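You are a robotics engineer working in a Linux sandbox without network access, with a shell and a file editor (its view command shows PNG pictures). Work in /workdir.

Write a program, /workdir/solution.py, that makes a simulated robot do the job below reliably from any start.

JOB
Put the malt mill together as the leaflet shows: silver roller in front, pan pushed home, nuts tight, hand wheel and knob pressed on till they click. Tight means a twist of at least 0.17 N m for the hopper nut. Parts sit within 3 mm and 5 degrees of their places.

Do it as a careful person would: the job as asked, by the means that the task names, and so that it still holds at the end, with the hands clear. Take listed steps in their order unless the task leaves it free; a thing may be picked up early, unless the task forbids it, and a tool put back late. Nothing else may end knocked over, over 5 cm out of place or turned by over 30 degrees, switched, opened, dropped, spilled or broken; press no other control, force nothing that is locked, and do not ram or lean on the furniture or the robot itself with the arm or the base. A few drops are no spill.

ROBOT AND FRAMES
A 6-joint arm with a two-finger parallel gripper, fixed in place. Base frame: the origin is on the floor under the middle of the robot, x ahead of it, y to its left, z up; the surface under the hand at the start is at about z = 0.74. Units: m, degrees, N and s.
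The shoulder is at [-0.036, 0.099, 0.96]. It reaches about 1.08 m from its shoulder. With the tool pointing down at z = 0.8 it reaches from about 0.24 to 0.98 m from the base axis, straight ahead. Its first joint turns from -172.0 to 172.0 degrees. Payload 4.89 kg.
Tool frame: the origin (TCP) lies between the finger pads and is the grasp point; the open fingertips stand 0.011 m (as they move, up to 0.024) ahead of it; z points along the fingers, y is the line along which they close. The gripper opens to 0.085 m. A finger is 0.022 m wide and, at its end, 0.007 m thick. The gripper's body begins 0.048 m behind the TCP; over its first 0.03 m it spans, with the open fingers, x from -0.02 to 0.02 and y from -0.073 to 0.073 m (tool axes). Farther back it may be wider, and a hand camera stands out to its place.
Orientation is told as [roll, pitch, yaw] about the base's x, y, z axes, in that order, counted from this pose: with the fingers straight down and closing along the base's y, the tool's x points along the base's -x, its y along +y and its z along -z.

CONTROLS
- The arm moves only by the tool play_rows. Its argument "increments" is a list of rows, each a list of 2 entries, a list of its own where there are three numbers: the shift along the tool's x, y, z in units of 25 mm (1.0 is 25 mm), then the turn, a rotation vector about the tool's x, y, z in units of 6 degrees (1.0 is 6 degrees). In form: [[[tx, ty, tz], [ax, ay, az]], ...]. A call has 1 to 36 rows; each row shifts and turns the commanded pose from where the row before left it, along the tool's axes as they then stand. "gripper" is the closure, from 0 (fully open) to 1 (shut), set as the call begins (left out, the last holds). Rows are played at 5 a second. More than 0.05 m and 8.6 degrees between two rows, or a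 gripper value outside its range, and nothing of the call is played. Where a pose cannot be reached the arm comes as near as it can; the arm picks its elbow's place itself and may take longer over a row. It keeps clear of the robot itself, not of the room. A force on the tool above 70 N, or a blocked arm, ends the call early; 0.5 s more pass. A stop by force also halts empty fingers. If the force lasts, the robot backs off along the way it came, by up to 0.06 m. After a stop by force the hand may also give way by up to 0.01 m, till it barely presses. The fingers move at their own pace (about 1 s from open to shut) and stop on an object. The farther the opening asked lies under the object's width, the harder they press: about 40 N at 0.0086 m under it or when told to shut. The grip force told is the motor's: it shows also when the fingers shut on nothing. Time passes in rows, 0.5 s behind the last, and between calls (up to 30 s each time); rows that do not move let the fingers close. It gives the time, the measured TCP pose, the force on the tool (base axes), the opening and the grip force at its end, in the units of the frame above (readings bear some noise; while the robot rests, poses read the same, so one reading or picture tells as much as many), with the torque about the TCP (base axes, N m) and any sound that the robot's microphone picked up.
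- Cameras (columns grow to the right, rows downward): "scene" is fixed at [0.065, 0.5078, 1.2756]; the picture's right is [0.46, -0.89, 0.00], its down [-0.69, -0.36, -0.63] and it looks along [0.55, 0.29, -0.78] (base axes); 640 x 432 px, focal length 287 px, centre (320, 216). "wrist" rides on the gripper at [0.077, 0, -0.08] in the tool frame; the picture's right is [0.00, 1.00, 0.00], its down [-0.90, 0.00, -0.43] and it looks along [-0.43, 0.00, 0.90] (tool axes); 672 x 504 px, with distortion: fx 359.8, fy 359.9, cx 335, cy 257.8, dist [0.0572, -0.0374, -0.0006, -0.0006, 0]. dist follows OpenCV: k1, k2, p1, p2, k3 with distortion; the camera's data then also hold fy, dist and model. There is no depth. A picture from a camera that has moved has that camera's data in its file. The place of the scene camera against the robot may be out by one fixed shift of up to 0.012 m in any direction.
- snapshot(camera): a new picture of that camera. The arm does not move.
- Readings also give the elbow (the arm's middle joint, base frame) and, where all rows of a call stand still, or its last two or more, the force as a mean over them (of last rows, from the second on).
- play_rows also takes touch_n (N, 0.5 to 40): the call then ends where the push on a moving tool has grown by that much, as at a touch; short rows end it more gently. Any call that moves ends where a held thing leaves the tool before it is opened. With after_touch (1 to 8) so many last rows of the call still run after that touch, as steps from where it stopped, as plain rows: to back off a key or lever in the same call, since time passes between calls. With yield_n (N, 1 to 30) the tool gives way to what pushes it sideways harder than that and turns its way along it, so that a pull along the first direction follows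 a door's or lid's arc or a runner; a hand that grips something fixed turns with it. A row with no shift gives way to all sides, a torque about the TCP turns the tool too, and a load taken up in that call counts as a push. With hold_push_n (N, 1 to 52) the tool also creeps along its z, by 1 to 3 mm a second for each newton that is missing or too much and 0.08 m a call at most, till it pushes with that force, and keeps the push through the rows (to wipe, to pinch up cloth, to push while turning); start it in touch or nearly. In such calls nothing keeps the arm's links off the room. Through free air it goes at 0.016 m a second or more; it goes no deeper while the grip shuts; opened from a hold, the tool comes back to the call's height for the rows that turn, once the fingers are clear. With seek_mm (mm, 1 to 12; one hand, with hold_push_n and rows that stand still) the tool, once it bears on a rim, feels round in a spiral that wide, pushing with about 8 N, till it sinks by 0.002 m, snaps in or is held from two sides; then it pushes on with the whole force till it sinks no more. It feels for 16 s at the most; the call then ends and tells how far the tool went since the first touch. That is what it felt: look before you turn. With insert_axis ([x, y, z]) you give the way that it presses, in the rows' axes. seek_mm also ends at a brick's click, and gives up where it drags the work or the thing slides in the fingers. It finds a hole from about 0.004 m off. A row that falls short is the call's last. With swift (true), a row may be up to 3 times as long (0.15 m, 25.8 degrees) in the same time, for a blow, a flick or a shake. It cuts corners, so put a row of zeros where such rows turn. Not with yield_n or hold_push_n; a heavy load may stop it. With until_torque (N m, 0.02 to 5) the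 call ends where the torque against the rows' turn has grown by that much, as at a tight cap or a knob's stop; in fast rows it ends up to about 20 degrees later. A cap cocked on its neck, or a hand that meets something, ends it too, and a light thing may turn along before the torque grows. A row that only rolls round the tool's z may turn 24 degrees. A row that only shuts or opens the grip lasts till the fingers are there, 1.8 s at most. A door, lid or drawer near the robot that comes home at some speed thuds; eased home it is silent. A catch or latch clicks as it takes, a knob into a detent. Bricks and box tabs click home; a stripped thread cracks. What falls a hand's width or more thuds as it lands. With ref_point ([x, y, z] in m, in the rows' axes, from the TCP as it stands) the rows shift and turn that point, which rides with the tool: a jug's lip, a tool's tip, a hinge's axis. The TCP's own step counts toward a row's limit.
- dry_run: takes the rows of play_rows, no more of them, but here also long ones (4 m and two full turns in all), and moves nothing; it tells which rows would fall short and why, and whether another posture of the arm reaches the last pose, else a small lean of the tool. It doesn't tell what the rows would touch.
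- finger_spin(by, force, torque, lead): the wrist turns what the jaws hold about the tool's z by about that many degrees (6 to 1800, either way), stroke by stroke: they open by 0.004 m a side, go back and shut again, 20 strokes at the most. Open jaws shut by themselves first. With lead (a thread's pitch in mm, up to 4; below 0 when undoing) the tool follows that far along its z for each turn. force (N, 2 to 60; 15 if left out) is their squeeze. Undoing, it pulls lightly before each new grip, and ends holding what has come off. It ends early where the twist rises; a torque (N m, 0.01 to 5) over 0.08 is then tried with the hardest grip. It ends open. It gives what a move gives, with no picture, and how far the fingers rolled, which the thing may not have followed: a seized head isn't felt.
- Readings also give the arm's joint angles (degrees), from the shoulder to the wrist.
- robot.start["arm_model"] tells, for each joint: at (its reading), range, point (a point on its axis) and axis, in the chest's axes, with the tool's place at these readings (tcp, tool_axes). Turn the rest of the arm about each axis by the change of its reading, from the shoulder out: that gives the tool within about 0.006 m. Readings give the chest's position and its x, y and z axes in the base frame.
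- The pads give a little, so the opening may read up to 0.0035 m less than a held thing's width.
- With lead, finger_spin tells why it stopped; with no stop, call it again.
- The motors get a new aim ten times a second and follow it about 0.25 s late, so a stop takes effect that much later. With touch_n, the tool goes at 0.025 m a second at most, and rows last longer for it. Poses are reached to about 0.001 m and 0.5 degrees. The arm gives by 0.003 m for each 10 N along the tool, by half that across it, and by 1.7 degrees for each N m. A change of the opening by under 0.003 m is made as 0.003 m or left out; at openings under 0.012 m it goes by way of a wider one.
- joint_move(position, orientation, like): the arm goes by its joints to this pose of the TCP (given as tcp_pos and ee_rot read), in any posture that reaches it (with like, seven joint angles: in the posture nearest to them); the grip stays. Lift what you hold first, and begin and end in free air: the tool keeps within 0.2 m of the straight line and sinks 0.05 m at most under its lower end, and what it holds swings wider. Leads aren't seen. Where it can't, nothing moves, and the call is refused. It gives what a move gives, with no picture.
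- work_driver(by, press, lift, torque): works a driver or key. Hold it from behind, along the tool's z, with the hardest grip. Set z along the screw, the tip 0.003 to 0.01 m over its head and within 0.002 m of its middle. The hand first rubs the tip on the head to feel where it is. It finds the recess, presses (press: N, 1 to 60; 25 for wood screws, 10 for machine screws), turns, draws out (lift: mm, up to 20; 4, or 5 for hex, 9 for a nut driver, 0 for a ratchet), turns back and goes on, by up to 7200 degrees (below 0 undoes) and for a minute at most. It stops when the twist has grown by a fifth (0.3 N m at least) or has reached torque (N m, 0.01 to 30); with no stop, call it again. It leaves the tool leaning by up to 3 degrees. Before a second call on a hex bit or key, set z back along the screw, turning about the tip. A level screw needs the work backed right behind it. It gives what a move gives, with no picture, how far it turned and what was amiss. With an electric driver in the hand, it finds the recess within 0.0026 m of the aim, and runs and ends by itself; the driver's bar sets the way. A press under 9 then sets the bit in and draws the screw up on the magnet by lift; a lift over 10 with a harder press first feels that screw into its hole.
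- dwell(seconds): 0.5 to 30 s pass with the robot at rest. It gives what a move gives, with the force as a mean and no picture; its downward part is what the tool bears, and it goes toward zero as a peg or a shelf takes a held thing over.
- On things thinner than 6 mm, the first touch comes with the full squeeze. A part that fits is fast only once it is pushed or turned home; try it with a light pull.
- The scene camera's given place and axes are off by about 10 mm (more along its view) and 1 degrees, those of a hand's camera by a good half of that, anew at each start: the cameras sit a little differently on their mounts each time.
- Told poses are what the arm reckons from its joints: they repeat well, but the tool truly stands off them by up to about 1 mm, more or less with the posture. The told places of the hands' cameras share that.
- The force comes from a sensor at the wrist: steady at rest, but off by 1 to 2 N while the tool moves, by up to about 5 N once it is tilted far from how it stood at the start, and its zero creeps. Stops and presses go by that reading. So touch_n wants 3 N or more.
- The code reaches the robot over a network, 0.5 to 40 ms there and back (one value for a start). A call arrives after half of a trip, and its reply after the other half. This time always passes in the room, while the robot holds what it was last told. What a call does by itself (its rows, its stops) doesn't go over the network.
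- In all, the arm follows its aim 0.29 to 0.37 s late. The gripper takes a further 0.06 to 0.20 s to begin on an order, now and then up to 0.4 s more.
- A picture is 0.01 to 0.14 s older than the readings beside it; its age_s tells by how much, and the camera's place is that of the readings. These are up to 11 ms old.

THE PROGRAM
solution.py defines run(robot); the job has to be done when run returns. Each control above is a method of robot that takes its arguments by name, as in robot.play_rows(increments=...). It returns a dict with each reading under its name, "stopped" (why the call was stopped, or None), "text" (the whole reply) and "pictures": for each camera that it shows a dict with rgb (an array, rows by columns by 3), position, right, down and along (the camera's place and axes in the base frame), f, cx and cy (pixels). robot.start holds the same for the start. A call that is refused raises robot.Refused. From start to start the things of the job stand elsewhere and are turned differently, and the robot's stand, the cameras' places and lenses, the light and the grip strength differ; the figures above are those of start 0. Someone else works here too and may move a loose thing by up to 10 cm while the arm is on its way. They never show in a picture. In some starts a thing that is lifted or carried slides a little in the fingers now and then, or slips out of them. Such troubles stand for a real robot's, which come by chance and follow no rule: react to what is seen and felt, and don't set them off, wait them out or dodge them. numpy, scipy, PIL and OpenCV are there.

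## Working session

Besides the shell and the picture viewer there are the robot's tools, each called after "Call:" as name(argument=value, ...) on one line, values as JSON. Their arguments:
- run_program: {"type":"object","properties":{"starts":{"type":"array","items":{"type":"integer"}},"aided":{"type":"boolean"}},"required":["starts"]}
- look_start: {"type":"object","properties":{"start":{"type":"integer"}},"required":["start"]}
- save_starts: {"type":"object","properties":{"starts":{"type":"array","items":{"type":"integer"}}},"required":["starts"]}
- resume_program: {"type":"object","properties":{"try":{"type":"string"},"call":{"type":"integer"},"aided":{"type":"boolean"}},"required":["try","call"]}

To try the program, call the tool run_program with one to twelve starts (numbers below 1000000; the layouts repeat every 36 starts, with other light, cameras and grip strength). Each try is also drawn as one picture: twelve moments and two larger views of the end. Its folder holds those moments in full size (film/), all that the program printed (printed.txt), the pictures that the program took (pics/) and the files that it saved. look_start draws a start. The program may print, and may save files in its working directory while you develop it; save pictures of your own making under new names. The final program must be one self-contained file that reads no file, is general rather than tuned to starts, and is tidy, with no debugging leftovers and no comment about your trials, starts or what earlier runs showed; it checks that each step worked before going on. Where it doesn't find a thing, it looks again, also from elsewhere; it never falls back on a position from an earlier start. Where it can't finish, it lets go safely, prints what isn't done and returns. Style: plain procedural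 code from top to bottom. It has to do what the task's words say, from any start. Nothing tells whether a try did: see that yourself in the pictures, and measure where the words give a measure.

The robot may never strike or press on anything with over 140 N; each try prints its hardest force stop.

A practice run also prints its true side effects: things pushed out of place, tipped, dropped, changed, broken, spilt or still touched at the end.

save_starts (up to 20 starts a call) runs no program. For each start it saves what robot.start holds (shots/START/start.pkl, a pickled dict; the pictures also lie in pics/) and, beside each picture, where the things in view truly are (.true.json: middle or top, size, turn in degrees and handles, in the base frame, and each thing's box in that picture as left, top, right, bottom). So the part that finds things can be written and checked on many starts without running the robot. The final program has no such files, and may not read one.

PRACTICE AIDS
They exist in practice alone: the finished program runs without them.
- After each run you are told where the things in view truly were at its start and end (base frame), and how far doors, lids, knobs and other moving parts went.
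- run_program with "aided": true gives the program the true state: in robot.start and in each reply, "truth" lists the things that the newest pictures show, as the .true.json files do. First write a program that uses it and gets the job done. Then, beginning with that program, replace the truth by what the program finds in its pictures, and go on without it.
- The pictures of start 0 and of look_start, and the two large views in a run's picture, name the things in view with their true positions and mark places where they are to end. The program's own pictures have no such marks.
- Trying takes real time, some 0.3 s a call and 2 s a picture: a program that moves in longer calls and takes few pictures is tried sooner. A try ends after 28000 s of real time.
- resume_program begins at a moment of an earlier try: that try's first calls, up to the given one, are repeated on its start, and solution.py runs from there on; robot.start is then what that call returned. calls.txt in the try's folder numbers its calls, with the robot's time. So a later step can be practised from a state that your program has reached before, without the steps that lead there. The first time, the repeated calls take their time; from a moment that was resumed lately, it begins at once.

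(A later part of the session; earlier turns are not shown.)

```bash
cd /workdir && cat dev/src/25_arm* dev/src/30_fit* dev/src/35_view*
```

```text
# ---------------------------------------------------------------- the arm

SHOULDER = np.array([0.06, 0.0, 0.96])
UPPER_ARM, FOREARM, SIDE_STEP, WRIST_STEP, WRIST_TO_TCP = 0.425, 0.392, 0.134, 0.1, 0.242
MAST = np.array([-0.1, -0.18, 0.0])
JOINT_LIMITS = np.array([(-104, 118), (-90, 105), (14, 152), (-60, 265), (20, 160), (-170, 170)])
FINGERS_DOWN = turn(EY, 180)
FULL_OPENING = 85.0
TABLE_HEIGHT = 0.74
STILL = [[0.0, 0.0, 0.0], [0.0, 0.0, 0.0]]

# What the program knows: the robot's last reading, the camera's calibration and the things.
now = SimpleNamespace()


class Failed(Exception):
    """A step did not work."""


def joints_for(tool):
    """Joint angles for a tool pose with the elbow up and clear of the stand's mast, or None."""
    z = tool[:3, 2]
    wrist = tool[:3, 3] - WRIST_TO_TCP * z - SHOULDER
    radius = np.hypot(*wrist[:2])
    if radius < 0.3:
        return None
    base = np.arctan2(wrist[1], wrist[0]) - np.arcsin(SIDE_STEP / radius)
    out, side = np.array([np.cos(base), np.sin(base), 0]), np.array([-np.sin(base), np.cos(base), 0])
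    link = unit(np.cross(z, side))
    reach, height = (wrist - WRIST_STEP * link) @ out, (wrist - WRIST_STEP * link)[2]
    cosine = (reach ** 2 + height ** 2 - UPPER_ARM ** 2 - FOREARM ** 2) / (2 * UPPER_ARM * FOREARM)
    if abs(cosine) > 1 or reach < 0.2:
        return None
    elbow = np.arccos(cosine)
    lift = np.arctan2(reach, height) - np.arctan2(FOREARM * np.sin(elbow), UPPER_ARM + FOREARM * cosine)
    at_elbow = (SHOULDER + UPPER_ARM * np.sin(lift) * out - MAST)[:2]
    if min(np.linalg.norm(at_elbow + way * side[:2]) for way in (0, 0.07, SIDE_STEP)) < 0.125:
        return None
    joints = np.degrees([base, lift, elbow, lift + elbow + np.arctan2(link[2], link @ out),
                         np.arccos(np.clip(z @ side, -1, 1)),
                         np.arctan2(-tool[:3, 0] @ np.cross(z, link), -tool[:3, 0] @ link)])
    return joints if np.all((joints > JOINT_LIMITS[:, 0]) & (joints < JOINT_LIMITS[:, 1])) else None


def arm_chain(joints):
    """Poses of the elbow, the first wrist joint and the tool."""
    base, lift, elbow, pitch, sway, roll = joints
    at_elbow = shift(*SHOULDER) @ turn(EZ, base) @ turn(EY, lift) @ shift(z=UPPER_ARM)
    at_wrist = at_elbow @ turn(EY, elbow) @ shift(z=FOREARM) @ turn(EY, -pitch)
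    tool = at_wrist @ shift(WRIST_STEP, SIDE_STEP) @ turn(EX, 90 - sway) @ FINGERS_DOWN
    return at_elbow, at_wrist, tool @ turn(EZ, roll) @ shift(z=WRIST_TO_TCP)


def outward(point):
    """Heading and distance of a point from the arm's first axis."""
    offset = np.asarray(point[:2]) - SHOULDER[:2]
    return heading(offset), np.linalg.norm(offset)


def polar(direction, radius, z):
    return shift(*SHOULDER[:2]) @ turn(EZ, direction) @ shift(radius, 0, z)


def distance_to(things, spheres):
    """The least distance between spheres (x, y, z, radius) and the things, up to 4 cm."""
    least = 0.04
    for thing in things:
        if thing.pose is None:
            continue
        local = apply(inverse(thing.pose), spheres[:, :3])
        near = distance_outside(thing.model.bound, local) - spheres[:, 3] < least
        if near.any():
            for body in thing.model.solids:
                least = min(least, (distance_outside(body, local[near]) - spheres[near, 3]).min())
    return least


def part_spheres(part, pose):
    points = apply(pose, np.vstack([part.corners, part.edge[::4], part.face[::2]]))
    return np.c_[points, np.zeros(len(points))]


def inside_by(outline, points):
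    return -(np.atleast_2d(points)[:, :2] @ outline[:, :2].T + outline[:, 2]).max(axis=1)


def clearance(tool, opening, but=(), load=None):
    """How far the hand, the arm and a load (model, pose in the hand) stay from everything."""
    joints = joints_for(tool)
    if joints is None:
        return -1.0
    hand = hand_model(round(opening)).spheres
    at_elbow, at_wrist, _ = arm_chain(joints)
    arm = [at_wrist[:3, 3], apply(at_wrist, [0, SIDE_STEP, 0]), (at_elbow[:3, 3] + at_wrist[:3, 3]) / 2]
    spheres = np.vstack([np.c_[apply(tool, hand[:, :3]), hand[:, 3]], np.c_[arm, [0.065] * 3]])
    if now.room is not None and (inside_by(now.room, spheres) - spheres[:, 3]).min() < -0.03:
        return -1.0
    if load is not None:
        spheres = np.vstack([spheres, part_spheres(load[0], tool @ load[1])])
    things = [thing for thing in now.things if thing is not now.held and not any(thing is b for b in but)]
    return min((spheres[:, 2] - spheres[:, 3]).min() - now.table, distance_to(things, spheres))


def read(reply):
    now.reply, now.heard = reply, now.heard + str(reply.get('heard', ''))
    now.stop = reply.get('stopped') or next((key for key in reply if key.startswith('out of reach')), '')
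    now.tool = shift(*reply['tcp_pos'])
    now.tool[:3, :3] = Rotation.from_euler('xyz', reply['ee_rot'], degrees=True).as_matrix()
    now.tool = now.tool @ FINGERS_DOWN
    now.opening = reply['grip_width'] / MM
    now.force, now.torque = np.array(reply['force']), np.array(reply['torque'])


def line(start, end, step=0.04, angle=7.5):
    """Poses after `start` along a straight line to `end`."""
    spin = rotation_vector(inverse(start) @ end)
    way = end[:3, 3] - start[:3, 3]
    count = max(1, int(np.ceil(max(np.linalg.norm(way) / step, np.linalg.norm(spin) / angle))))
    return [shift(*way * k / count) @ start @ turn(spin, k / count) for k in range(1, count + 1)]


def swing(start, end):
    """Close-set poses after `start` as the joints turn evenly to `end`."""
    first, last = joints_for(start), joints_for(end)
    count = 2 + int(np.abs((last - first) * (2.5, 2, 1.5, 1, 1, 0.7)).max())
    return [arm_chain(first + share * (last - first))[2] for share in np.linspace(0, 1, count)[1:-1]] + [end]


def thinned(start, poses):
    """As few of the close-set poses as rows allow."""
    kept = [start]
    for pose, following in zip(poses, poses[1:]):
        distance, angle = gap(kept[-1], following)
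        if distance > 0.04 or angle > 7.5:
            kept += line(kept[-1], pose, 0.045, 8.0)
    return kept[1:] + line(kept[-1], poses[-1], 0.045, 8.0)


def play(poses, rest=0, **options):
    """Aim the tool through the poses and rest for some rows; tells whether nothing stopped it."""
    steps = [inverse(a) @ b for a, b in zip([now.aim] + poses, poses)]
    rows = [[(step[:3, 3] / 0.025).tolist(), (rotation_vector(step) / 6).tolist()] for step in steps]
    rows += [STILL] * rest
    for first in range(0, len(rows), 36):
        read(now.robot.play_rows(increments=rows[first:first + 36], **options))
        if now.stop:
            now.aim = now.tool
            return False
    now.aim = poses[-1] if poses else now.aim
    return True


def move(goal, step=0.04, **options):
    return play(line(now.aim, goal, step), **options)


def settle(goal):
    """Go to a pose in free air and take out what the arm misses it by, in its smallest steps."""
    move(goal, 0.01, rest=1)
    for _ in range(3):
        way = np.round((goal[:3, 3] - now.tool[:3, 3]) / MM * 0.85) * MM
        spin = np.round(rotation_vector(goal @ inverse(now.tool)) / 0.5 * 0.8) * 0.5
        if not way.any() and not spin.any():
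            break
        aim = turn(spin, 1.0) @ now.aim
        aim[:3, 3] = now.aim[:3, 3] + way
        move(aim, rest=1)
    now.aim = shift(*goal[:3, 3] - now.aim[:3, 3]) @ now.aim


def nudge(way, step=0.04, **options):
    """Shift the tool by a vector of the base frame."""
    return move(shift(*way) @ now.aim, step, **options)


def feel(way, step, force):
    """Shift the tool until it presses on something twice at one spot; tells whether it got through."""
    start, along, got = now.aim, unit(way), -np.inf
    for _ in range(6):
        if move(shift(*way) @ start, step, touch_n=force):
            return True
        before, got = got, along @ (now.tool[:3, 3] - start[:3, 3])
        if 'on the row' not in now.stop:
            break
        now.aim = shift(*along * got) @ start
        if got < before + 0.8 * MM:
            break
    return False


def closure(opening):
    return float(np.clip(1 - opening / FULL_OPENING, 0, 1))


def set_fingers(opening):
    play([], rest=1, gripper=closure(opening))


def drawn_in(tool, way):
    """The pose shifted towards the robot."""
    return shift(*-way * turn(EZ, outward(tool[:3, 3])[0])[:3, 0]) @ tool


def raised(tool, height):
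    """The pose at least that high, drawn in as far as the arm's reach demands."""
    for way in np.arange(0, 0.3, 0.015):
        pose = shift(z=max(height - tool[2, 3], 0)) @ drawn_in(tool, way)
        if joints_for(pose) is not None:
            return pose
    return None


def is_clear(poses, opening, margin):
    """Whether the hand and its load keep a margin along close-set poses."""
    load = None if now.held is None else (now.held.model, now.in_hand)
    index = 0
    while index < len(poses):
        room = clearance(poses[index], opening, load=load)
        if room < margin:
            return False
        index += 1 + int((room - margin) / 0.007)
    return True


def route(goal, opening, margin):
    """The legs of the lowest clear way to the goal: up, across by the joints and down."""
    load = None if now.held is None else (now.held.model, now.in_hand)
    if joints_for(goal) is None:
        return None
    near_ends = [min(clearance(pose, opening, load=load), 0.004) - 0.0015 for pose in (now.aim, goal)]
    lowest = min(now.aim[2, 3], goal[2, 3])
    if np.linalg.norm(now.aim[:2, 3] - goal[:2, 3]) > 0.06:
        lowest = max(lowest, now.table + 0.13)
    for height in np.r_[lowest, np.arange(lowest + 0.02, now.table + 0.5, 0.02)]:
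        up, over = raised(now.aim, height), raised(goal, height)
        if up is None or over is None or not all(is_clear([pose], opening, margin) for pose in (up, over)):
            continue
        rise, sink = line(now.aim, up, 0.004), line(over, goal, 0.004)
        if not is_clear(rise, opening, near_ends[0]) or not is_clear(sink, opening, near_ends[1]):
            continue
        for radius in np.inf, 0.65, 0.52:
            first, last = (drawn_in(pose, max(outward(pose[:3, 3])[1] - radius, 0)) for pose in (up, over))
            if joints_for(first) is not None and joints_for(last) is not None:
                across = [line(up, first, 0.007), swing(first, last), line(last, over, 0.007)]
                if all(is_clear(leg, opening, margin) for leg in across):
                    return [rise] + across + [sink]
    return None


def edge_upwards():
    """Where the hand is hemmed in, feel a little way up; tells whether it moved."""
    higher = raised(now.aim, now.aim[2, 3] + 0.035)
    if higher is None or is_clear([now.aim], now.opening, 0.01):
        return False
    return feel(higher[:3, 3] - now.aim[:3, 3], 0.004, 8)


def travel(goal, opening=None):
    """Go to a pose clear of everything known, with the fingers set to an opening on the way."""
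    widest = now.opening if opening is None else max(opening, now.opening)
    for _ in range(5):
        legs = route(goal, widest, 0.016) or route(goal, widest, 0.006)
        if legs is not None or not edge_upwards():
            break
    if legs is None:
        raise Failed('no clear way for the arm')
    poses = [now.aim]
    for leg in legs:
        if len(leg) > 1 or not np.allclose(poses[-1], leg[0], atol=1e-5):
            poses += thinned(poses[-1], leg) + [leg[-1]] * 2
    options = {} if opening is None else {'gripper': closure(opening)}
    if not play(poses[1:] or [goal], **options):
        raise Failed('the arm was stopped on its way: %s' % now.stop)


def camera_aim(target, distance, direction, dip):
    """The tool pose whose camera looks at a point along a heading, dipping under the level."""
    tool = turn(EZ, direction) @ turn(EY, dip - 64.5) @ FINGERS_DOWN
    return shift(*(target - apply(tool, [0.077 - 0.43 * distance, 0, -0.08 + 0.903 * distance]))) @ tool


# ---------------------------------------------------------------- pictures and edge fitting

# How far a thing may be from where it is believed: shifts along and turns about x, y and z.
UNCALIBRATED = 0.01, 0.01, 0.01, 0.5, 0.5, 8.0
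ROUGHLY = 0.008, 0.008, 0.002, 0.1, 0.1, 8.0
ON_TABLE = 0.01, 0.01, 0.0002, 0.05, 0.05, 5.0
ON_SEAT = 0.001, 0.001, 0.001, 0.5, 0.5, 0.5
SLIDING = 0.004, 0.001, 0.004, 0.05, 0.05, 0.05
TILTING = 0.004, 0.001, 0.004, 1.0, 4.0, 1.0


def project(view, points):
    """Pixels of base-frame points."""
    local = apply(inverse(view.pose), points)
    depth = np.maximum(local[:, 2], 1e-4)
    x, y = local[:, 0] / depth, local[:, 1] / depth
    k1, k2, p1, p2, k3 = view.dist
    r2 = np.minimum(x * x + y * y, 2.0)
    scale = 1 + r2 * (k1 + r2 * (k2 + r2 * k3))
    u = x * scale + 2 * p1 * x * y + p2 * (r2 + 2 * x * x)
    v = y * scale + p1 * (r2 + 2 * y * y) + 2 * p2 * x * y
    pixels = np.c_[u, v] * view.focal + view.centre
    pixels[(local[:, 2] < 0.01) | (r2 >= 2.0)] = -1000
    return pixels


def in_picture(view, pixels, border=4):
    rows, columns = view.free.shape
    u, v = np.round(pixels).astype(int).T
    inside = (u >= border) & (u < columns - border) & (v >= border) & (v < rows - border)
    inside[inside] = view.free[v[inside], u[inside]]
    return inside


def sample(image, pixels):
    pixels = pixels.astype(np.float32)
    return cv2.remap(image, pixels[..., 0], pixels[..., 1], cv2.INTER_LINEAR,
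                     borderMode=cv2.BORDER_REPLICATE)


def seen(view, part, pose, points, others=()):
    """Which of a part's points show in the picture; others lists (model, pose) in the way."""
    placed = apply(pose, points)
    shown = in_picture(view, project(view, placed))
    eye = view.pose[:3, 3]
    shown[shown] = ~hidden(part.solids, points[shown], apply(inverse(pose), eye))
    for other, other_pose in view.hand + list(others):
        if other is not part:
            back = inverse(other_pose)
            local, local_eye = apply(back, placed), apply(back, eye)
            near = shown & hidden([other.bound], local, local_eye, MM)
            if near.any():
                shown[near] = ~hidden(other.solids, local[near], local_eye, 0.7 * MM)
    return shown


def visible_edges(view, part, pose, others=()):
    grazing = outline_of_round_solids(part, apply(inverse(pose), view.pose[:3, 3]))
    points = np.vstack([part.edge, grazing[:, :3]])
    tangents = np.vstack([part.tangent, grazing[:, 3:]])
    shown = seen(view, part, pose, points, others)
    return points[shown], tangents[shown]


def measure_edges(view, pose, points, tangents, reach):
    """Search across each edge point for the picture's edge: pixels, normals, offsets, strength."""
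    pixels = project(view, apply(pose, points))
    along = unit(project(view, apply(pose, points + 0.5 * MM * tangents)) - pixels)
    normals = np.c_[-along[:, 1], along[:, 0]]
    steps = np.arange(-np.ceil(reach) - 1.5, np.ceil(reach) + 1.51, 0.5)
    across = pixels[:, None] + steps[None, :, None] * normals[:, None]
    profile = sum(sample(view.smooth, across + k * along[:, None]) for k in (-1.5, 0, 1.5)) / 3
    slope = np.linalg.norm(profile[:, 2:] - profile[:, :-2], axis=2)
    left, centre, right = slope[:, :-2], slope[:, 1:-1], slope[:, 2:]
    peak = (centre >= left) & (centre > right)
    nearness = np.exp(-0.5 * (steps[2:-2] / (0.6 * reach)) ** 2)
    best = np.argmax(peak * np.sqrt(centre) * nearness, axis=1)
    index = np.arange(len(best)), best
    a, b, c = left[index], centre[index], right[index]
    offsets = steps[2:-2][best] + 0.25 * np.clip((a - c) / (a - 2 * b + c - 1e-6), -1, 1)
    return pixels, normals, offsets, b * peak[index]


def on_edge(view, offsets, strength):
    return (np.abs(offsets) < 1.0) & (strength > 3.0 * view.noise)


def edge_weights(view, offsets, strength, reach):
    clear = np.clip((strength - 2.0 * view.noise) / (4.0 * view.noise + 6.0), 0, 1)
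    return clear / (1 + (offsets / (0.25 * reach)) ** 2)


def edge_jacobian(view, placed, normals, pivot):
    """How far edge points move along their normals per shift and turn about a pivot pose."""
    pixels = project(view, placed)
    by_shift = np.stack([((project(view, placed + 1e-5 * axis) - pixels) * normals).sum(1) / 1e-5
                         for axis in pivot[:3, :3].T], axis=1)
    return np.c_[by_shift, np.cross(apply(inverse(pivot), placed), by_shift)]


def fit(views, part, pose, spread, reaches=(8, 6, 4, 3, 2, 2), others=(), axes=None):
    """Refine a part's pose on the edges in the pictures.

    spread holds how far the part may be from the given pose: three shifts in metres and three
    turns in degrees, along the axes of the pose `axes` (the base's if left out).
    Returns the pose and the share of its visible edges that lie on edges of the pictures.
    """
    spread = np.r_[spread[:3], np.radians(spread[3:])] + 1e-9
    pivot = np.eye(4) if axes is None else axes.copy()
    moved, share = np.zeros(6), 0.0
    for reach in reaches:
        edges = [visible_edges(view, part, pose, others) for view in views]
        if sum(len(points) for points, _ in edges) < 15:
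            return pose, 0.0
        for _ in range(2):
            pivot[:3, 3] = apply(pose, part.middle)
            matrix, vector, matched = np.eye(6), -moved / spread, []
            for view, (points, tangents) in zip(views, edges):
                if not len(points):
                    continue
                _, normals, offsets, strength = measure_edges(view, pose, points, tangents, reach)
                weights = edge_weights(view, offsets, strength, reach)
                jacobian = edge_jacobian(view, apply(pose, points), normals, pivot) * spread
                matrix += jacobian.T @ (jacobian * weights[:, None])
                vector += jacobian.T @ (weights * offsets)
                matched.append(on_edge(view, offsets, strength))
            step = np.linalg.solve(matrix, vector) * spread
            moved += step
            pose = pivot @ twist(step) @ inverse(pivot) @ pose
            share = np.concatenate(matched).mean()
    return pose, share


def outline(view, body, pose):
    """The convex outline of a solid in a picture, in sixteenths of a pixel, or None."""
    pixels = project(view, apply(pose, body.corners))
    pixels = pixels[pixels[:, 0] > -999]
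    return cv2.convexHull((16 * pixels).astype(np.int32)) if len(pixels) > 2 else None


def silhouette(view, placed, grow=0):
    """A mask of the pixels that the (model, pose) pairs cover."""
    mask = np.zeros(view.smooth.shape[:2], np.uint8)
    for part, pose in placed:
        for body in part.solids:
            hull = outline(view, body, pose)
            if hull is not None:
                cv2.fillConvexPoly(mask, hull, 1, shift=4)
    return cv2.dilate(mask, np.ones((2 * grow + 1, 2 * grow + 1), np.uint8)) > 0


def make_view(picture):
    told = shift(*picture['position'])
    told[:3, :3] = Rotation.from_matrix(np.c_[picture['right'], picture['down'], picture['along']]).as_matrix()
    smooth = cv2.GaussianBlur(picture['rgb'].astype(np.float32), (0, 0), 0.6)
    grain = np.linalg.norm(np.diff(cv2.blur(smooth, (1, 3)), axis=1), axis=2)
    focal = np.array([picture['f'], picture.get('fy', picture['f'])], float)
    return SimpleNamespace(told=told, pose=told, told_focal=focal, focal=focal, smooth=smooth,
                           centre=np.array([picture['cx'], picture['cy']], float),
                           dist=np.array(picture.get('dist', np.zeros(5)), float), hand=[],
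                           free=np.ones(smooth.shape[:2], bool), noise=max(np.percentile(grain, 35), 0.5))


def mount(view):
    """Give a wrist view the camera's calibration."""
    view.pose, view.focal = view.told @ now.mount, view.told_focal * now.zoom


def look():
    """A picture from the wrist camera."""
    view = make_view(now.robot.snapshot(camera='wrist')['pictures']['wrist'])
    view.hand = [(hand_model(round(now.opening)), now.tool)]
    if now.held is not None:
        view.hand.append((now.held.model, now.tool @ now.in_hand))
    mount(view)
    return view


def in_the_way(thing=None):
    """Model and pose of everything else that stands about."""
    return [(other.model, other.pose) for other in now.things
            if other is not thing and other is not now.held and other.pose is not None]


def mill():
    """Model and pose of the frame and of all that is mounted on it."""
    return [(thing.model, thing.pose) for thing in now.things if thing.on_mill is not None and thing.pose is not None]


def calibrate(views, reaches):
    """Fit the camera's mount and focal length together with the frame's place on the table."""
    frame = now.frame
    spread = np.r_[[0.008] * 3, [0.012] * 3, 0.003, 0.03, 0.03, 0.003, 0.1]
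    for reach in reaches:
        known = np.r_[now.mount[:3, 3], np.radians(rotation_vector(now.mount)), now.zoom - 1,
                      0, 0, frame.pose[2, 3] - TABLE_HEIGHT, 0]
        matrix, vector = np.eye(11), -known / spread
        for view in views:
            mount(view)
            points, tangents = visible_edges(view, frame.model, frame.pose, in_the_way(frame))
            if len(points) > 15:
                pixels, normals, offsets, strength = measure_edges(view, frame.pose, points, tangents, reach)
                weights = 0.1 * edge_weights(view, offsets, strength, reach)
                placed = apply(frame.pose, points)
                jacobian = spread * np.c_[-edge_jacobian(view, placed, normals, view.pose),
                                          ((pixels - view.centre) * normals).sum(1),
                                          edge_jacobian(view, placed, normals, frame.pose)[:, [0, 1, 2, 5]]]
                matrix += jacobian.T @ (jacobian * weights[:, None])
                vector += jacobian.T @ (weights * offsets)
        step = np.linalg.solve(matrix, vector) * spread
        now.mount, now.zoom = now.mount @ twist(step[:6]), now.zoom + step[6]
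        frame.pose = frame.pose @ twist(np.r_[step[7:10], 0, 0, step[10]])
    now.table = frame.pose[2, 3]
    for view in views:
        mount(view)
```

```bash
cd /workdir && cat dev/src/40_things* dev/src/50_find* dev/src/55_survey*
```

```text
# ---------------------------------------------------------------- the things and their grasps

ALL_LEANS = range(-180, 180, 15)
ALONG_X, ALONG_Y, ALONG_Z = turn(EZ, 90), np.eye(4), turn(EX, 90)
HALF_TURNS = [np.eye(4), turn(EZ, 180)]
ANY_TURN = [turn(EZ, angle) for angle in range(0, 360, 15)]
ANY_ROLL = [shift(z=16 * MM) @ turn(EX, angle) @ shift(z=-16 * MM) for angle in range(0, 360, 5)]


def at(x=0.0, y=0.0, z=0.0):
    """A shift in millimetres."""
    return shift(x * MM, y * MM, z * MM)


def pinches(point, across, width, depths, leans=ALL_LEANS, cost=0.0):
    """Grasps at a point of a part that close along the y axis of the turn `across`.

    The fingers lean about the closing axis, and their tips pass the point by one of the depths.
    """
    return [SimpleNamespace(width=width, cost=cost + 0.3 * rank,
                            pose=at(*point) @ across @ turn(EY, lean) @ FINGERS_DOWN @ flip
                            @ at(z=depth - fingertip(width)))
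            for lean in leans for flip in HALF_TURNS for rank, depth in enumerate(depths)]


def rim_pinches(points, thickness, depth=5):
    """Grasps that take a plate by its two faces."""
    return [grasp for point in points for grasp in pinches(point, ALONG_Z, thickness, (depth,), cost=1.0)]


def resting_poses(part, alike):
    """The ways in which a part can lie on the table, upright first."""
    hull, centre = solid(part.corners / MM, None), part.face.mean(axis=0)
    rests = [np.eye(4)]
    for *down, offset in hull.planes:
        height = -(down @ centre + offset)
        tipped = turn(unit(np.cross(down, -EZ) + 1e-9 * EX), angle_between(np.array(down), -EZ))
        rest = shift(z=height) @ tipped @ shift(*-centre)
        stable = depth_outside(hull, apply(inverse(rest), ring(0.2 * height, np.eye(4))[0])).max() < 0.025 * height
        if stable and all(angle_between((old @ same)[2, :3], rest[2, :3]) > 25 for old in rests for same in alike):
            rests.append(rest)
    return rests


def upright(poses):
    return [pose for pose in poses if pose[2, 2] > 0.999]


def new_thing(name, part, alike=(np.eye(4),), seat=None, fitting=(), shifting=()):
    """alike: turns that leave it the same; fitting and shifting: grasps to mount and to move it."""
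    seats = [] if seat is None else [seat @ same for same in alike]
    return SimpleNamespace(name=name, model=part, alike=alike, seats=seats, rests=resting_poses(part, alike),
                           fitting=list(fitting), shifting=list(shifting), pose=None, on_mill=None)


def mill_parts():
    """The parts in the leaflet's order, each with its seat in the frame."""
    parts = [new_thing('pan', pan_model(), seat=at(0, -2, 12),
                       fitting=pinches((0, -65, 28), ALONG_X, 10.8, (12,), (-15, -32)),
                       shifting=pinches((0, -65, 28), ALONG_X, 10.8, (10,)) + pinches((0, 0, 26), ALONG_X, 54.6, (12, 4))
                       + pinches((0, 48.8, 33), ALONG_Y, 2.4, (6,), cost=1.0))]
    for name, colour, y, end in ('black roller', 'black', SLOT_Y, 180), ('silver roller', 'pale', -SLOT_Y, 0):
        parts.append(new_thing(name, roller_model(colour), ANY_ROLL, at(0, y, SHAFT_Z - 16) @ turn(EZ, end),
                               pinches((0, 0, 16), ALONG_Y, 32, (8,), (-15, 0, 15)),
                               pinches((0, 0, 16), ALONG_Y, 32, (7, 3), range(-45, 46, 15))))
        parts[-1].rests = [at(), at(z=6)]
    for side in SIDES:
        parts.append(new_thing('keeper', keeper_model(), HALF_TURNS, at(side * STUD_X, 0, CHEEK_TOP - 21.5),
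                               pinches((0, 0, 26), ALONG_X, 22, (3,), (0,)),
                               pinches((0, 0, 25), ALONG_X, 22, (9, 3))
                               + pinches((0, 0, 25.5), ALONG_Y, 68, (7, 3), cost=0.5)
                               + rim_pinches([(0, 17, 15)], 29) + rim_pinches([(0, 31, 25.5)], 8)))
    parts.append(new_thing('hopper', hopper_model(), HALF_TURNS, at(z=CHEEK_TOP + 8),
                           pinches((0, 0, 62), ALONG_X, 54, (14,), (0,)),
                           pinches((0, 0, 60), ALONG_X, 54, (12, 4)) + pinches((0, 25, 60), ALONG_X, 54, (10,), cost=0.2)
                           + pinches((0, 48.6, 64), ALONG_Y, 2.8, (5,), cost=0.5)
                           + pinches((60, 0, 2), ALONG_Y, 48, (6,), cost=1.0)))
    for side in SIDES:
        parts.append(new_thing('nut', nut_model(), ANY_TURN, at(side * STUD_X, 0, CHEEK_TOP + 12),
                               pinches((0, 0, 16), ALONG_Y, 25, (7,), (0,))[:1],
                               pinches((0, 0, 16), ALONG_Y, 25, (7, 3))))
        parts[-1].seats = [parts[-1].seats[0] @ turn(EZ, 90 + 90 * side)]
    parts.append(new_thing('guard', guard_model(), HALF_TURNS, at(z=163.3),
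                           pinches((0, 0, 15), ALONG_Y, 11.2, (8,), (0,)),
                           pinches((0, 0, 17), ALONG_Y, 11.2, (8, 3)) + pinches((0, 0, 17), ALONG_X, 14.4, (8, 3))
                           + pinches((0, 36, 2), ALONG_X, 45, (5,), cost=1.0)
                           + rim_pinches([(0, 42, 1.7), (16, 36, 1.7), (-16, 36, 1.7)], 3.5)))
    all_round = [turn(EZ, angle) for angle in range(0, 180, 30)]
    parts.append(new_thing('lid', lid_model(), HALF_TURNS, at(z=189),
                           [grasp for across in all_round for grasp in pinches((0, 0, 19), across, 18, (7,), (0,))],
                           [grasp for across in all_round for grasp in pinches((0, 0, 22), across, 18, (7, 3))]
                           + pinches((0, 36, 7.5), ALONG_X, 56, (5,), cost=1.0)
                           + rim_pinches([(0, 41, 4.5), (18, 25, 4.5), (-18, 25, 4.5)], 9)))
    parts.append(new_thing('knob', knob_model(), ANY_TURN, at(-85, SLOT_Y, SHAFT_Z) @ turn(EY, -90),
                           pinches((0, 0, 18), ALONG_Y, 28, (8,), (45,)), pinches((0, 0, 15), ALONG_Y, 28, (8, 3))))
    parts.append(new_thing('hand wheel', wheel_model(), seat=at(85, -SLOT_Y, SHAFT_Z) @ turn(EY, 90),
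                           fitting=pinches((0, 0, 24), ALONG_Y, 22, (7,), (-45,)),
                           shifting=[grasp for across in all_round for grasp in pinches((0, 0, 23), across, 22, (10, 5))]
                           + rim_pinches([(-30, 0, 4.5), (-8, 29, 4.5), (-8, -29, 4.5)], 9)))
    return parts


def mill_frame():
    cheeks = [grasp for side in SIDES for grasp in pinches((side * 54, 0, 100), ALONG_X, 50, (18,), (0,))]
    frame = new_thing('frame', frame_model(), shifting=cheeks)
    frame.on_mill, frame.rests = np.eye(4), frame.rests[:1]
    return frame


def place_frame(pose):
    """Note where the frame is, with all that is mounted on it."""
    for thing in now.things:
        if thing.on_mill is not None:
            thing.pose = pose @ thing.on_mill


# ---------------------------------------------------------------- finding things

CELL = 4 * MM
LAYERS = np.array([0, 5, 12, 21, 30, 42, 58, 74, 95, 113]) * MM


def ramp(values, low, high):
    return np.clip((values - low) / (high - low), 0, 1)


def tints(view):
    """Logarithms of red over green, of blue over green and of green."""
    red, green, blue = np.log(cv2.blur(view.smooth, (3, 3)) + 4).transpose(2, 0, 1)
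    return red - green, blue - green, green


def largest_patch(mask):
    labels, count = ndimage.label(ndimage.binary_opening(mask, iterations=2))
    return labels == 1 + np.argmax(np.bincount(labels.ravel())[1:]) if count else labels > 0


def green_spot(view):
    """Where the largest green patch of a picture stands on the table, or None."""
    redness, blueness, _ = tints(view)
    rows, columns = np.nonzero(largest_patch((redness < -0.3) & (blueness < 0.03)))
    if len(rows) < 300:
        return None
    spot = on_table(view, np.c_[columns.mean(), rows.mean()], 0.06)[0]
    return spot if outward(spot)[1] < 1.1 else None


def table_tint(view, spot):
    """The median tint of the table round a spot."""
    points = np.vstack([ring(radius, shift(*spot[:2], TABLE_HEIGHT))[0] for radius in (0.12, 0.15, 0.18, 0.21)])
    pixels = project(view, points)
    return np.median(sample(np.dstack(tints(view)[:2]), pixels[in_picture(view, pixels), None])[:, 0], axis=0)


def on_table(view, pixels, z=0.0):
    """Where the lines of sight through pixels come down to a height over the table."""
    rays = np.c_[(pixels - view.centre) / view.focal, np.ones(len(pixels))] @ view.pose[:3, :3].T
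    return view.pose[:3, 3] + rays * (now.table + z - view.pose[2, 3]) / np.minimum(rays[:, 2:], -0.01)


def colour_maps(view, masked):
    """How much each pixel looks like each of the colours, and last whether it counts at all."""
    redness, blueness, light = tints(view)
    u, v = redness - now.tint[0], blueness - now.tint[1]
    shown = ~silhouette(view, view.hand + masked, 3)
    if now.outline is not None:
        coarse = np.mgrid[1.5:shown.shape[1]:4, 1.5:shown.shape[0]:4].T
        inside = inside_by(now.outline, on_table(view, coarse.reshape(-1, 2))).reshape(coarse.shape[:2])
        shown &= cv2.resize(inside, shown.shape[::-1]) > 0
    like_table = 1 - ramp(np.hypot(u, v), 0.07, 0.12)
    light = light - np.median(light[like_table > 0.5] if like_table.max() > 0.5 else light)
    green = ramp(-u, 0.12, 0.25) * ramp(-v, 0.08, 0.18)
    red = ramp(u, 0.3, 0.42) * ramp(u + v, 0.0, 0.15)
    yellow = ramp(-v, 0.28, 0.42) * ramp(u, 0.0, 0.1) * (1 - red)
    grey = (1 - green) * (1 - red) * (1 - yellow)
    pale = grey * np.maximum(1 - like_table, ramp(light, 0.2, 0.4)) * ramp(light, -1.1, -0.6)
    black = grey * np.maximum((1 - like_table) * ramp(-light, 0.15, 0.5), ramp(-light, 0.8, 1.1))
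    table = like_table * (1 - black) * (1 - pale)
    slope = np.linalg.norm(cv2.morphologyEx(view.smooth, cv2.MORPH_GRADIENT, np.ones((3, 3))), axis=2)
    edge = cv2.blur(cv2.dilate(ramp(slope - 6 * view.noise, 8, 45), np.ones((3, 3))), (3, 3))
    maps = np.dstack([table, green, yellow, red, pale, black, edge, 1 - table, np.ones_like(u)])
    return (maps * shown[..., None]).astype(np.float32)


def make_chart(views, centre, reach, layers=LAYERS, masked=()):
    """The views' mean colours in layers of cells over the table, and where any view shows it bare."""
    steps = np.arange(-reach, reach, CELL)
    cells = np.dstack(np.meshgrid(centre[0] + steps, centre[1] + steps, now.table, indexing='ij'))
    total = np.zeros((len(layers), *cells.shape[:2], len(COLOURS) + 1), np.float32)
    bare = np.zeros(cells.shape[:2], np.float32)
    for view in views:
        colours = colour_maps(view, list(masked))
        for k, z in enumerate(layers):
            pixels = project(view, cells.reshape(-1, 3) + z * EZ).reshape(*bare.shape, 2).astype(np.float32)
            layer = cv2.remap(colours, pixels, None, cv2.INTER_NEAREST)
            total[k] += layer
            bare = bare if k else np.maximum(bare, layer[..., 0])
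    return SimpleNamespace(cells=cells, bare=bare, colours=total[..., :-1] / np.maximum(total[..., -1:], 1))


def note_table(views, centre):
    """Note the table's outline, and the room that it and the robot's stand leave the arm."""
    now.outline = None
    chart = make_chart(views, centre, 0.9, [0.0])
    points = chart.cells[largest_patch(chart.bare > 0.6)][:, :2]
    if len(points) < 500:
        raise Failed('the table is not in view')
    now.outline = ConvexHull(points).equations
    now.room = ConvexHull(np.vstack([points, ring(0.3, shift(*SHOULDER))[0][:, :2]])).equations


def footprint_rim(part, pose):
    """Points on the table just outside what a part covers."""
    reach = int(np.linalg.norm(part.size) / CELL) + 4
    covered = np.zeros((2 * reach + 1, 2 * reach + 1), np.uint8)
    for body in part.solids:
        corners = (16 * (apply(pose, body.corners)[:, 1::-1] / CELL + reach)).astype(np.int32)
        cv2.fillConvexPoly(covered, cv2.convexHull(corners), 1, shift=4)
    rim = ndimage.distance_transform_edt(covered == 0)
    return (np.argwhere((rim > 0.5) & (rim < 2.5)) - reach) @ np.eye(2, 3) * CELL


def template(thing, rest):
    """Points (x, y, layer, colour, weight) on a thing's faces, on its upper edges and round its foot."""
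    part = thing.model
    upper = part.edge[~hidden(part.solids, part.edge, apply(inverse(rest), EZ))]
    groups = [(apply(rest, part.face), part.colour, part.weight), (apply(rest, upper), COLOURS.index('edge'), 1),
              (footprint_rim(part, rest), 0, 1)]
    for points, colour, weight in groups:
        rows = np.column_stack(np.broadcast_arrays(*points.T[:2], np.abs(points[:, 2:] - LAYERS).argmin(axis=1),
                                                   colour, weight))
        rows = rows[(points[:, 2] < LAYERS[-1] + CELL) & ((points[:, 1] < 0.04) | (thing.name != 'leaflet'))]
        yield rows[np.unique(np.linspace(0, len(rows) - 1, 90).astype(int))]


def likely_poses(thing, chart, rests):
    """Scores and poses at which a thing's colours and edges fit the chart with bare table round it."""
    size, colours = len(chart.bare), chart.colours.copy()
    colours[0, :, :, 0] = chart.bare
    if now.rest.pose is not None and 'roller' in thing.name:
        beside = depth_outside(now.rest.model.bound, apply(inverse(now.rest.pose), chart.cells.reshape(-1, 3)))
        colours[0, beside.reshape(size, size) < 2 * CELL, 0] = 1
    spots = ndimage.binary_dilation(colours[LAYERS < thing.model.size[2] + CELL, :, :, -1].max(axis=0) > 0.5)
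    spots[spots] = inside_by(now.outline, chart.cells[spots]) > 0.2 * min(thing.model.size)
    spots &= ndimage.binary_dilation(chart.bare > 0.5, iterations=24)
    flat, places, found = np.flatnonzero(spots)[:, None], chart.cells[spots], []

    def mean_under(rows, yaw):
        cells = np.round(rows[:, :2] @ turn(EZ, -yaw)[:2, :2] / CELL) @ (size, 1) + rows[:, 2] * size ** 2
        index = flat * len(COLOURS) + (cells * len(COLOURS) + rows[:, 3]).astype(int)
        return colours.take(index, mode='clip') @ (rows[:, 4] / rows[:, 4].sum()).astype(np.float32)

    for rest in rests if spots.any() else ():
        faces, edges, rim = template(thing, rest)
        period = 360 / len(upright(thing.alike)) if upright([rest]) else 360
        for yaw in np.arange(0, period, min(15, 1.2 / max(thing.model.size))):
            scores = mean_under(faces, yaw) ** 0.6 * (0.2 + 0.8 * mean_under(edges, yaw)) * mean_under(rim, yaw)
            for _ in range(5):
                best = scores.argmax()
                found.append((scores[best], shift(*places[best]) @ turn(EZ, yaw) @ rest))
                scores[np.linalg.norm(places - places[best], axis=1) < 0.03] = 0
    return sorted(found, key=lambda item: -item[0])


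def overlaps(thing, pose):
    """Whether a thing at a pose would stand where another is known to be."""
    points = apply(pose, thing.model.face)
    return any((depth_outside(other.model.bound, apply(inverse(other.pose), points)) < -MM).mean() > 0.1
               for other in now.things if other is not thing and other is not now.held and other.pose is not None
               and not ('roller' in thing.name + other.name and 'rest' in (thing.name, other.name)))


def same_pose(thing, a, b, distance, angle):
    middle = shift(*thing.model.middle)
    return any(d < distance and t < angle for d, t in (gap(a @ same @ middle, b @ middle) for same in thing.alike))


def best_views(views, thing, pose, count):
    """The views that show most of a thing at a pose."""
    def shown(view):
        share = seen(view, thing.model, pose, thing.model.edge[::5], in_the_way(thing)).mean()
        return share / np.linalg.norm(view.pose[:3, 3] - pose[:3, 3]) ** 0.4
    return sorted(views, key=shown)[-count:]


def identify(thing, views, chart, rests, least_share=0.4):
    """The pose at which a thing's colours and edges match the views best, or None."""
    tried, best = [], (0.0, None)
    for score, pose in likely_poses(thing, chart, rests):
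        if len(tried) == 20 or score < 0.1 or best[0] > score + 0.85:
            break
        if any(same_pose(thing, pose, old, 0.015, 25) for old in tried) or \
                sum(gap(pose, old)[0] < 0.05 for old in tried) > 4 or overlaps(thing, pose):
            continue
        tried.append(pose)
        pose, share = fit(best_views(views, thing, pose, 3), thing.model, pose, ROUGHLY, (10, 8, 6, 4, 3, 2),
                          in_the_way(thing))
        LOG('      ', thing.name, '%.2f %.2f' % (score, share), _r(pose[:3, 3] / MM, 0), round(heading(pose[:3, 0])))
        if share > least_share and score + 1.5 * share > best[0]:
            best = score + 1.5 * share, pose
    if best[1] is None:
        return None
    views = best_views(views, thing, best[1], 4)
    pose = fit(views, thing.model, turned_right(views, thing, best[1]), ROUGHLY, (4, 3), in_the_way(thing))[0]
    lowest = [apply(p, thing.model.corners)[:, 2].min() for p in [shift(z=-now.table) @ pose] + rests]
    sink = min(np.array(lowest[1:]) - lowest[0], key=abs)
    pose = shift(z=sink if abs(sink) < 3.5 * MM else 0) @ pose
    return fit(views, thing.model, pose, ON_TABLE, (3, 2), in_the_way(thing))[0]


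def odd_share(views, thing, pose):
    """How well the views show those edges of a thing that a half turn would leave in the air."""
    hits = [[False] * 10]
    for view in views:
        points, tangents = visible_edges(view, thing.model, pose, in_the_way(thing))
        odd = np.min([depth_outside(body, points * (-1, -1, 1)) for body in thing.model.solids], axis=0) > MM
        if odd.any():
            hits.append(on_edge(view, *measure_edges(view, pose, points[odd], tangents[odd], 2)[2:]))
    return np.concatenate(hits).mean()


def turned_right(views, thing, pose):
    """The pose turned so that the thing's wall, handle or collar is where the views show it."""
    turns = range(0, 360, 4 if thing.name == 'hand wheel' else 180)
    if thing.name in ('frame', 'pan', 'black roller', 'silver roller', 'hand wheel'):
        LOG('      odd', thing.name, _r([odd_share(views, thing, pose @ turn(EZ, a)) for a in (0, 180)], 2))
        return max((pose @ turn(EZ, angle) for angle in turns), key=lambda p: odd_share(views, thing, p))
    return pose


def find_frame(views, spot):
    """Where the frame stands near a spot, as far as an uncalibrated camera tells; or None."""
    frame = now.frame
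    clearest = best_views(views, frame, shift(*spot), 1)
    likely = likely_poses(frame, make_chart(views, spot, 0.26), [np.eye(4)])[:8]
    fits = [fit(clearest, frame.model, pose, UNCALIBRATED, (14, 10, 8, 6, 4, 3)) for _, pose in likely]
    LOG('      frame', [(_r(a[0], 2), _r(b[1], 2)) for a, b in zip(likely, fits)])
    pose, share = max(fits, key=lambda found: found[1], default=(None, 0))
    return shift(*pose[:2, 3], now.table) @ turn(EZ, heading(pose[:3, 0])) if share > 0.4 else None


# ---------------------------------------------------------------- looking round

SEARCH_ORDER = ('leaflet', 'pan', 'hand wheel', 'guard', 'lid', 'rest', 'hopper', 'black roller', 'silver roller',
                'keeper', 'knob', 'nut')
OVERVIEW = [(0, 0.5, 0.39), (-20, 0.5, 0.39), (-36, 0.52, 0.39), (-24, 0.72, 0.34), (0, 0.72, 0.34),
            (20, 0.72, 0.34), (36, 0.72, 0.34), (40, 0.52, 0.39), (20, 0.5, 0.39)]
ROUND_THE_FRAME = [(0.35, 0, 60), (0.24, -50, 45), (0.22, -115, 64), (0.25, 0, 30), (0.24, 50, 45), (0.22, 115, 64)]


def look_from(tool):
    """A list with the picture from a tool pose; empty where the arm has no way there."""
    if clearance(tool, FULL_OPENING) < 0.01:
        return []
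    try:
        travel(tool)
    except Failed:
        return []
    if now.opening < FULL_OPENING - 5:
        set_fingers(FULL_OPENING)
    return [look()]


def look_at(point, distance, side, dip):
    return look_from(camera_aim(point, distance, outward(point)[0] + side, dip))


def overview(spot, aside=0):
    """Pictures of the whole table from above; they tell the arm how much room it has as it goes."""
    views = []
    for side, radius, height in OVERVIEW:
        views += look_from(polar(outward(spot)[0] + side + aside, radius, now.table + height) @ FINGERS_DOWN)
        if now.tint is None and views:
            now.tint = table_tint(views[0], spot)
        note_table(now.views + views, spot)
    return views


def spot_frame():
    """Roughly where the frame is: from the fixed camera, or else by a sweep of the hand's."""
    spot = green_spot(make_view(now.robot.start['pictures']['scene']))
    for side in 0, -35, 35, -70, 70:
        if spot is None:
            views = look_from(polar(outward(now.robot.start['tcp_pos'])[0] + side, 0.5, 1.13) @ FINGERS_DOWN)
            spot = green_spot(views[0]) if views else None
    if spot is None:
        raise Failed('the frame is nowhere to be seen')
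    return spot


def identify_loose(views, names=SEARCH_ORDER):
    """Find all the things of these names that are not yet on the mill."""
    loose = [thing for name in names for thing in now.things if thing.name == name and thing.on_mill is None]
    for thing in loose:
        thing.pose = None
    chart = make_chart(views, now.frame.pose[:3, 3], 0.76, masked=mill())
    for thing in loose:
        thing.pose = identify(thing, views, chart, upright(thing.rests))


def survey():
    """Find the frame, calibrate the camera on it and find everything else."""
    frame, spot = now.frame, spot_frame()
    for aside in 0, 10:
        now.views += overview(spot, aside)
        frame.pose = find_frame(now.views, spot)
        if frame.pose is not None:
            break
    else:
        raise Failed('the frame was not found')
    calibrate(now.views, (14, 12, 10, 8, 6, 4, 3))
    frame.pose = turned_right(now.views, frame, frame.pose)
    identify_loose(now.views, ['leaflet'])
    for place in ROUND_THE_FRAME:
        now.views += look_at(apply(frame.pose, frame.model.middle), *place)
        calibrate(now.views, (10, 7, 5, 3))
    frame.pose = turned_right(now.views, frame, frame.pose)
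    calibrate(now.views, (3, 2, 2))
    note_table(now.views, spot)
    identify_loose(now.views)
    if any(thing.pose is None for thing in now.things):
        identify_loose(now.views + overview(spot, -10))


def views_round(spot):
    return [view for side, dip in ((-45, 58), (0, 72), (45, 58))
            for view in look_at(np.r_[spot[:2], now.table + 0.03], 0.36, side, dip)]


def find_near(thing, spot, views):
    """A thing's pose on the table round a spot, or None."""
    if not views:
        return None
    chart = make_chart(views, spot, 0.28, masked=mill())
    pose = identify(thing, views, chart, upright(thing.rests), 0.6)
    return identify(thing, views, chart, thing.rests, 0.45) if pose is None else pose


def search(thing):
    """Find a thing anew: round where it was last known, and then over the whole table."""
    last, thing.pose = thing.pose, None
    if last is not None:
        thing.pose = find_near(thing, last[:3, 3], views_round(last[:3, 3]))
    for aside in 5, -8:
        if thing.pose is None:
            views = overview(now.frame.pose[:3, 3], aside)
            identify_loose(views, SEARCH_ORDER[1:])
            if thing.pose is None:
                chart = make_chart(views, now.frame.pose[:3, 3], 0.76, masked=mill())
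                thing.pose = identify(thing, views, chart, thing.rests, 0.45)
    if thing.pose is None:
        raise Failed('the %s was not found' % thing.name)


def check_mill(view, guide):
    """Refine the mill's place on the frame or on a mounted part; tells whether the view shows it there."""
    pose, share = fit([view], guide.model, guide.pose, ON_TABLE, others=in_the_way(guide))
    if share > 0.4:
        place_frame(pose @ inverse(guide.on_mill))
    return share > 0.4


def find_mill():
    """Make sure of where the mill stands, from its front."""
    frame = now.frame
    views = look_at(apply(frame.pose, frame.model.middle), 0.28, 0, 50)
    if views and check_mill(views[0], frame):
        return
    last, views = frame.pose, views_round(frame.pose[:3, 3])
    for thing in now.things:
        thing.pose = None if thing.on_mill is not None else thing.pose
    pose = find_near(frame, last[:3, 3], views)
    place_frame(last if pose is None else pose)
    if pose is None:
        raise Failed('the frame was not found again')
```

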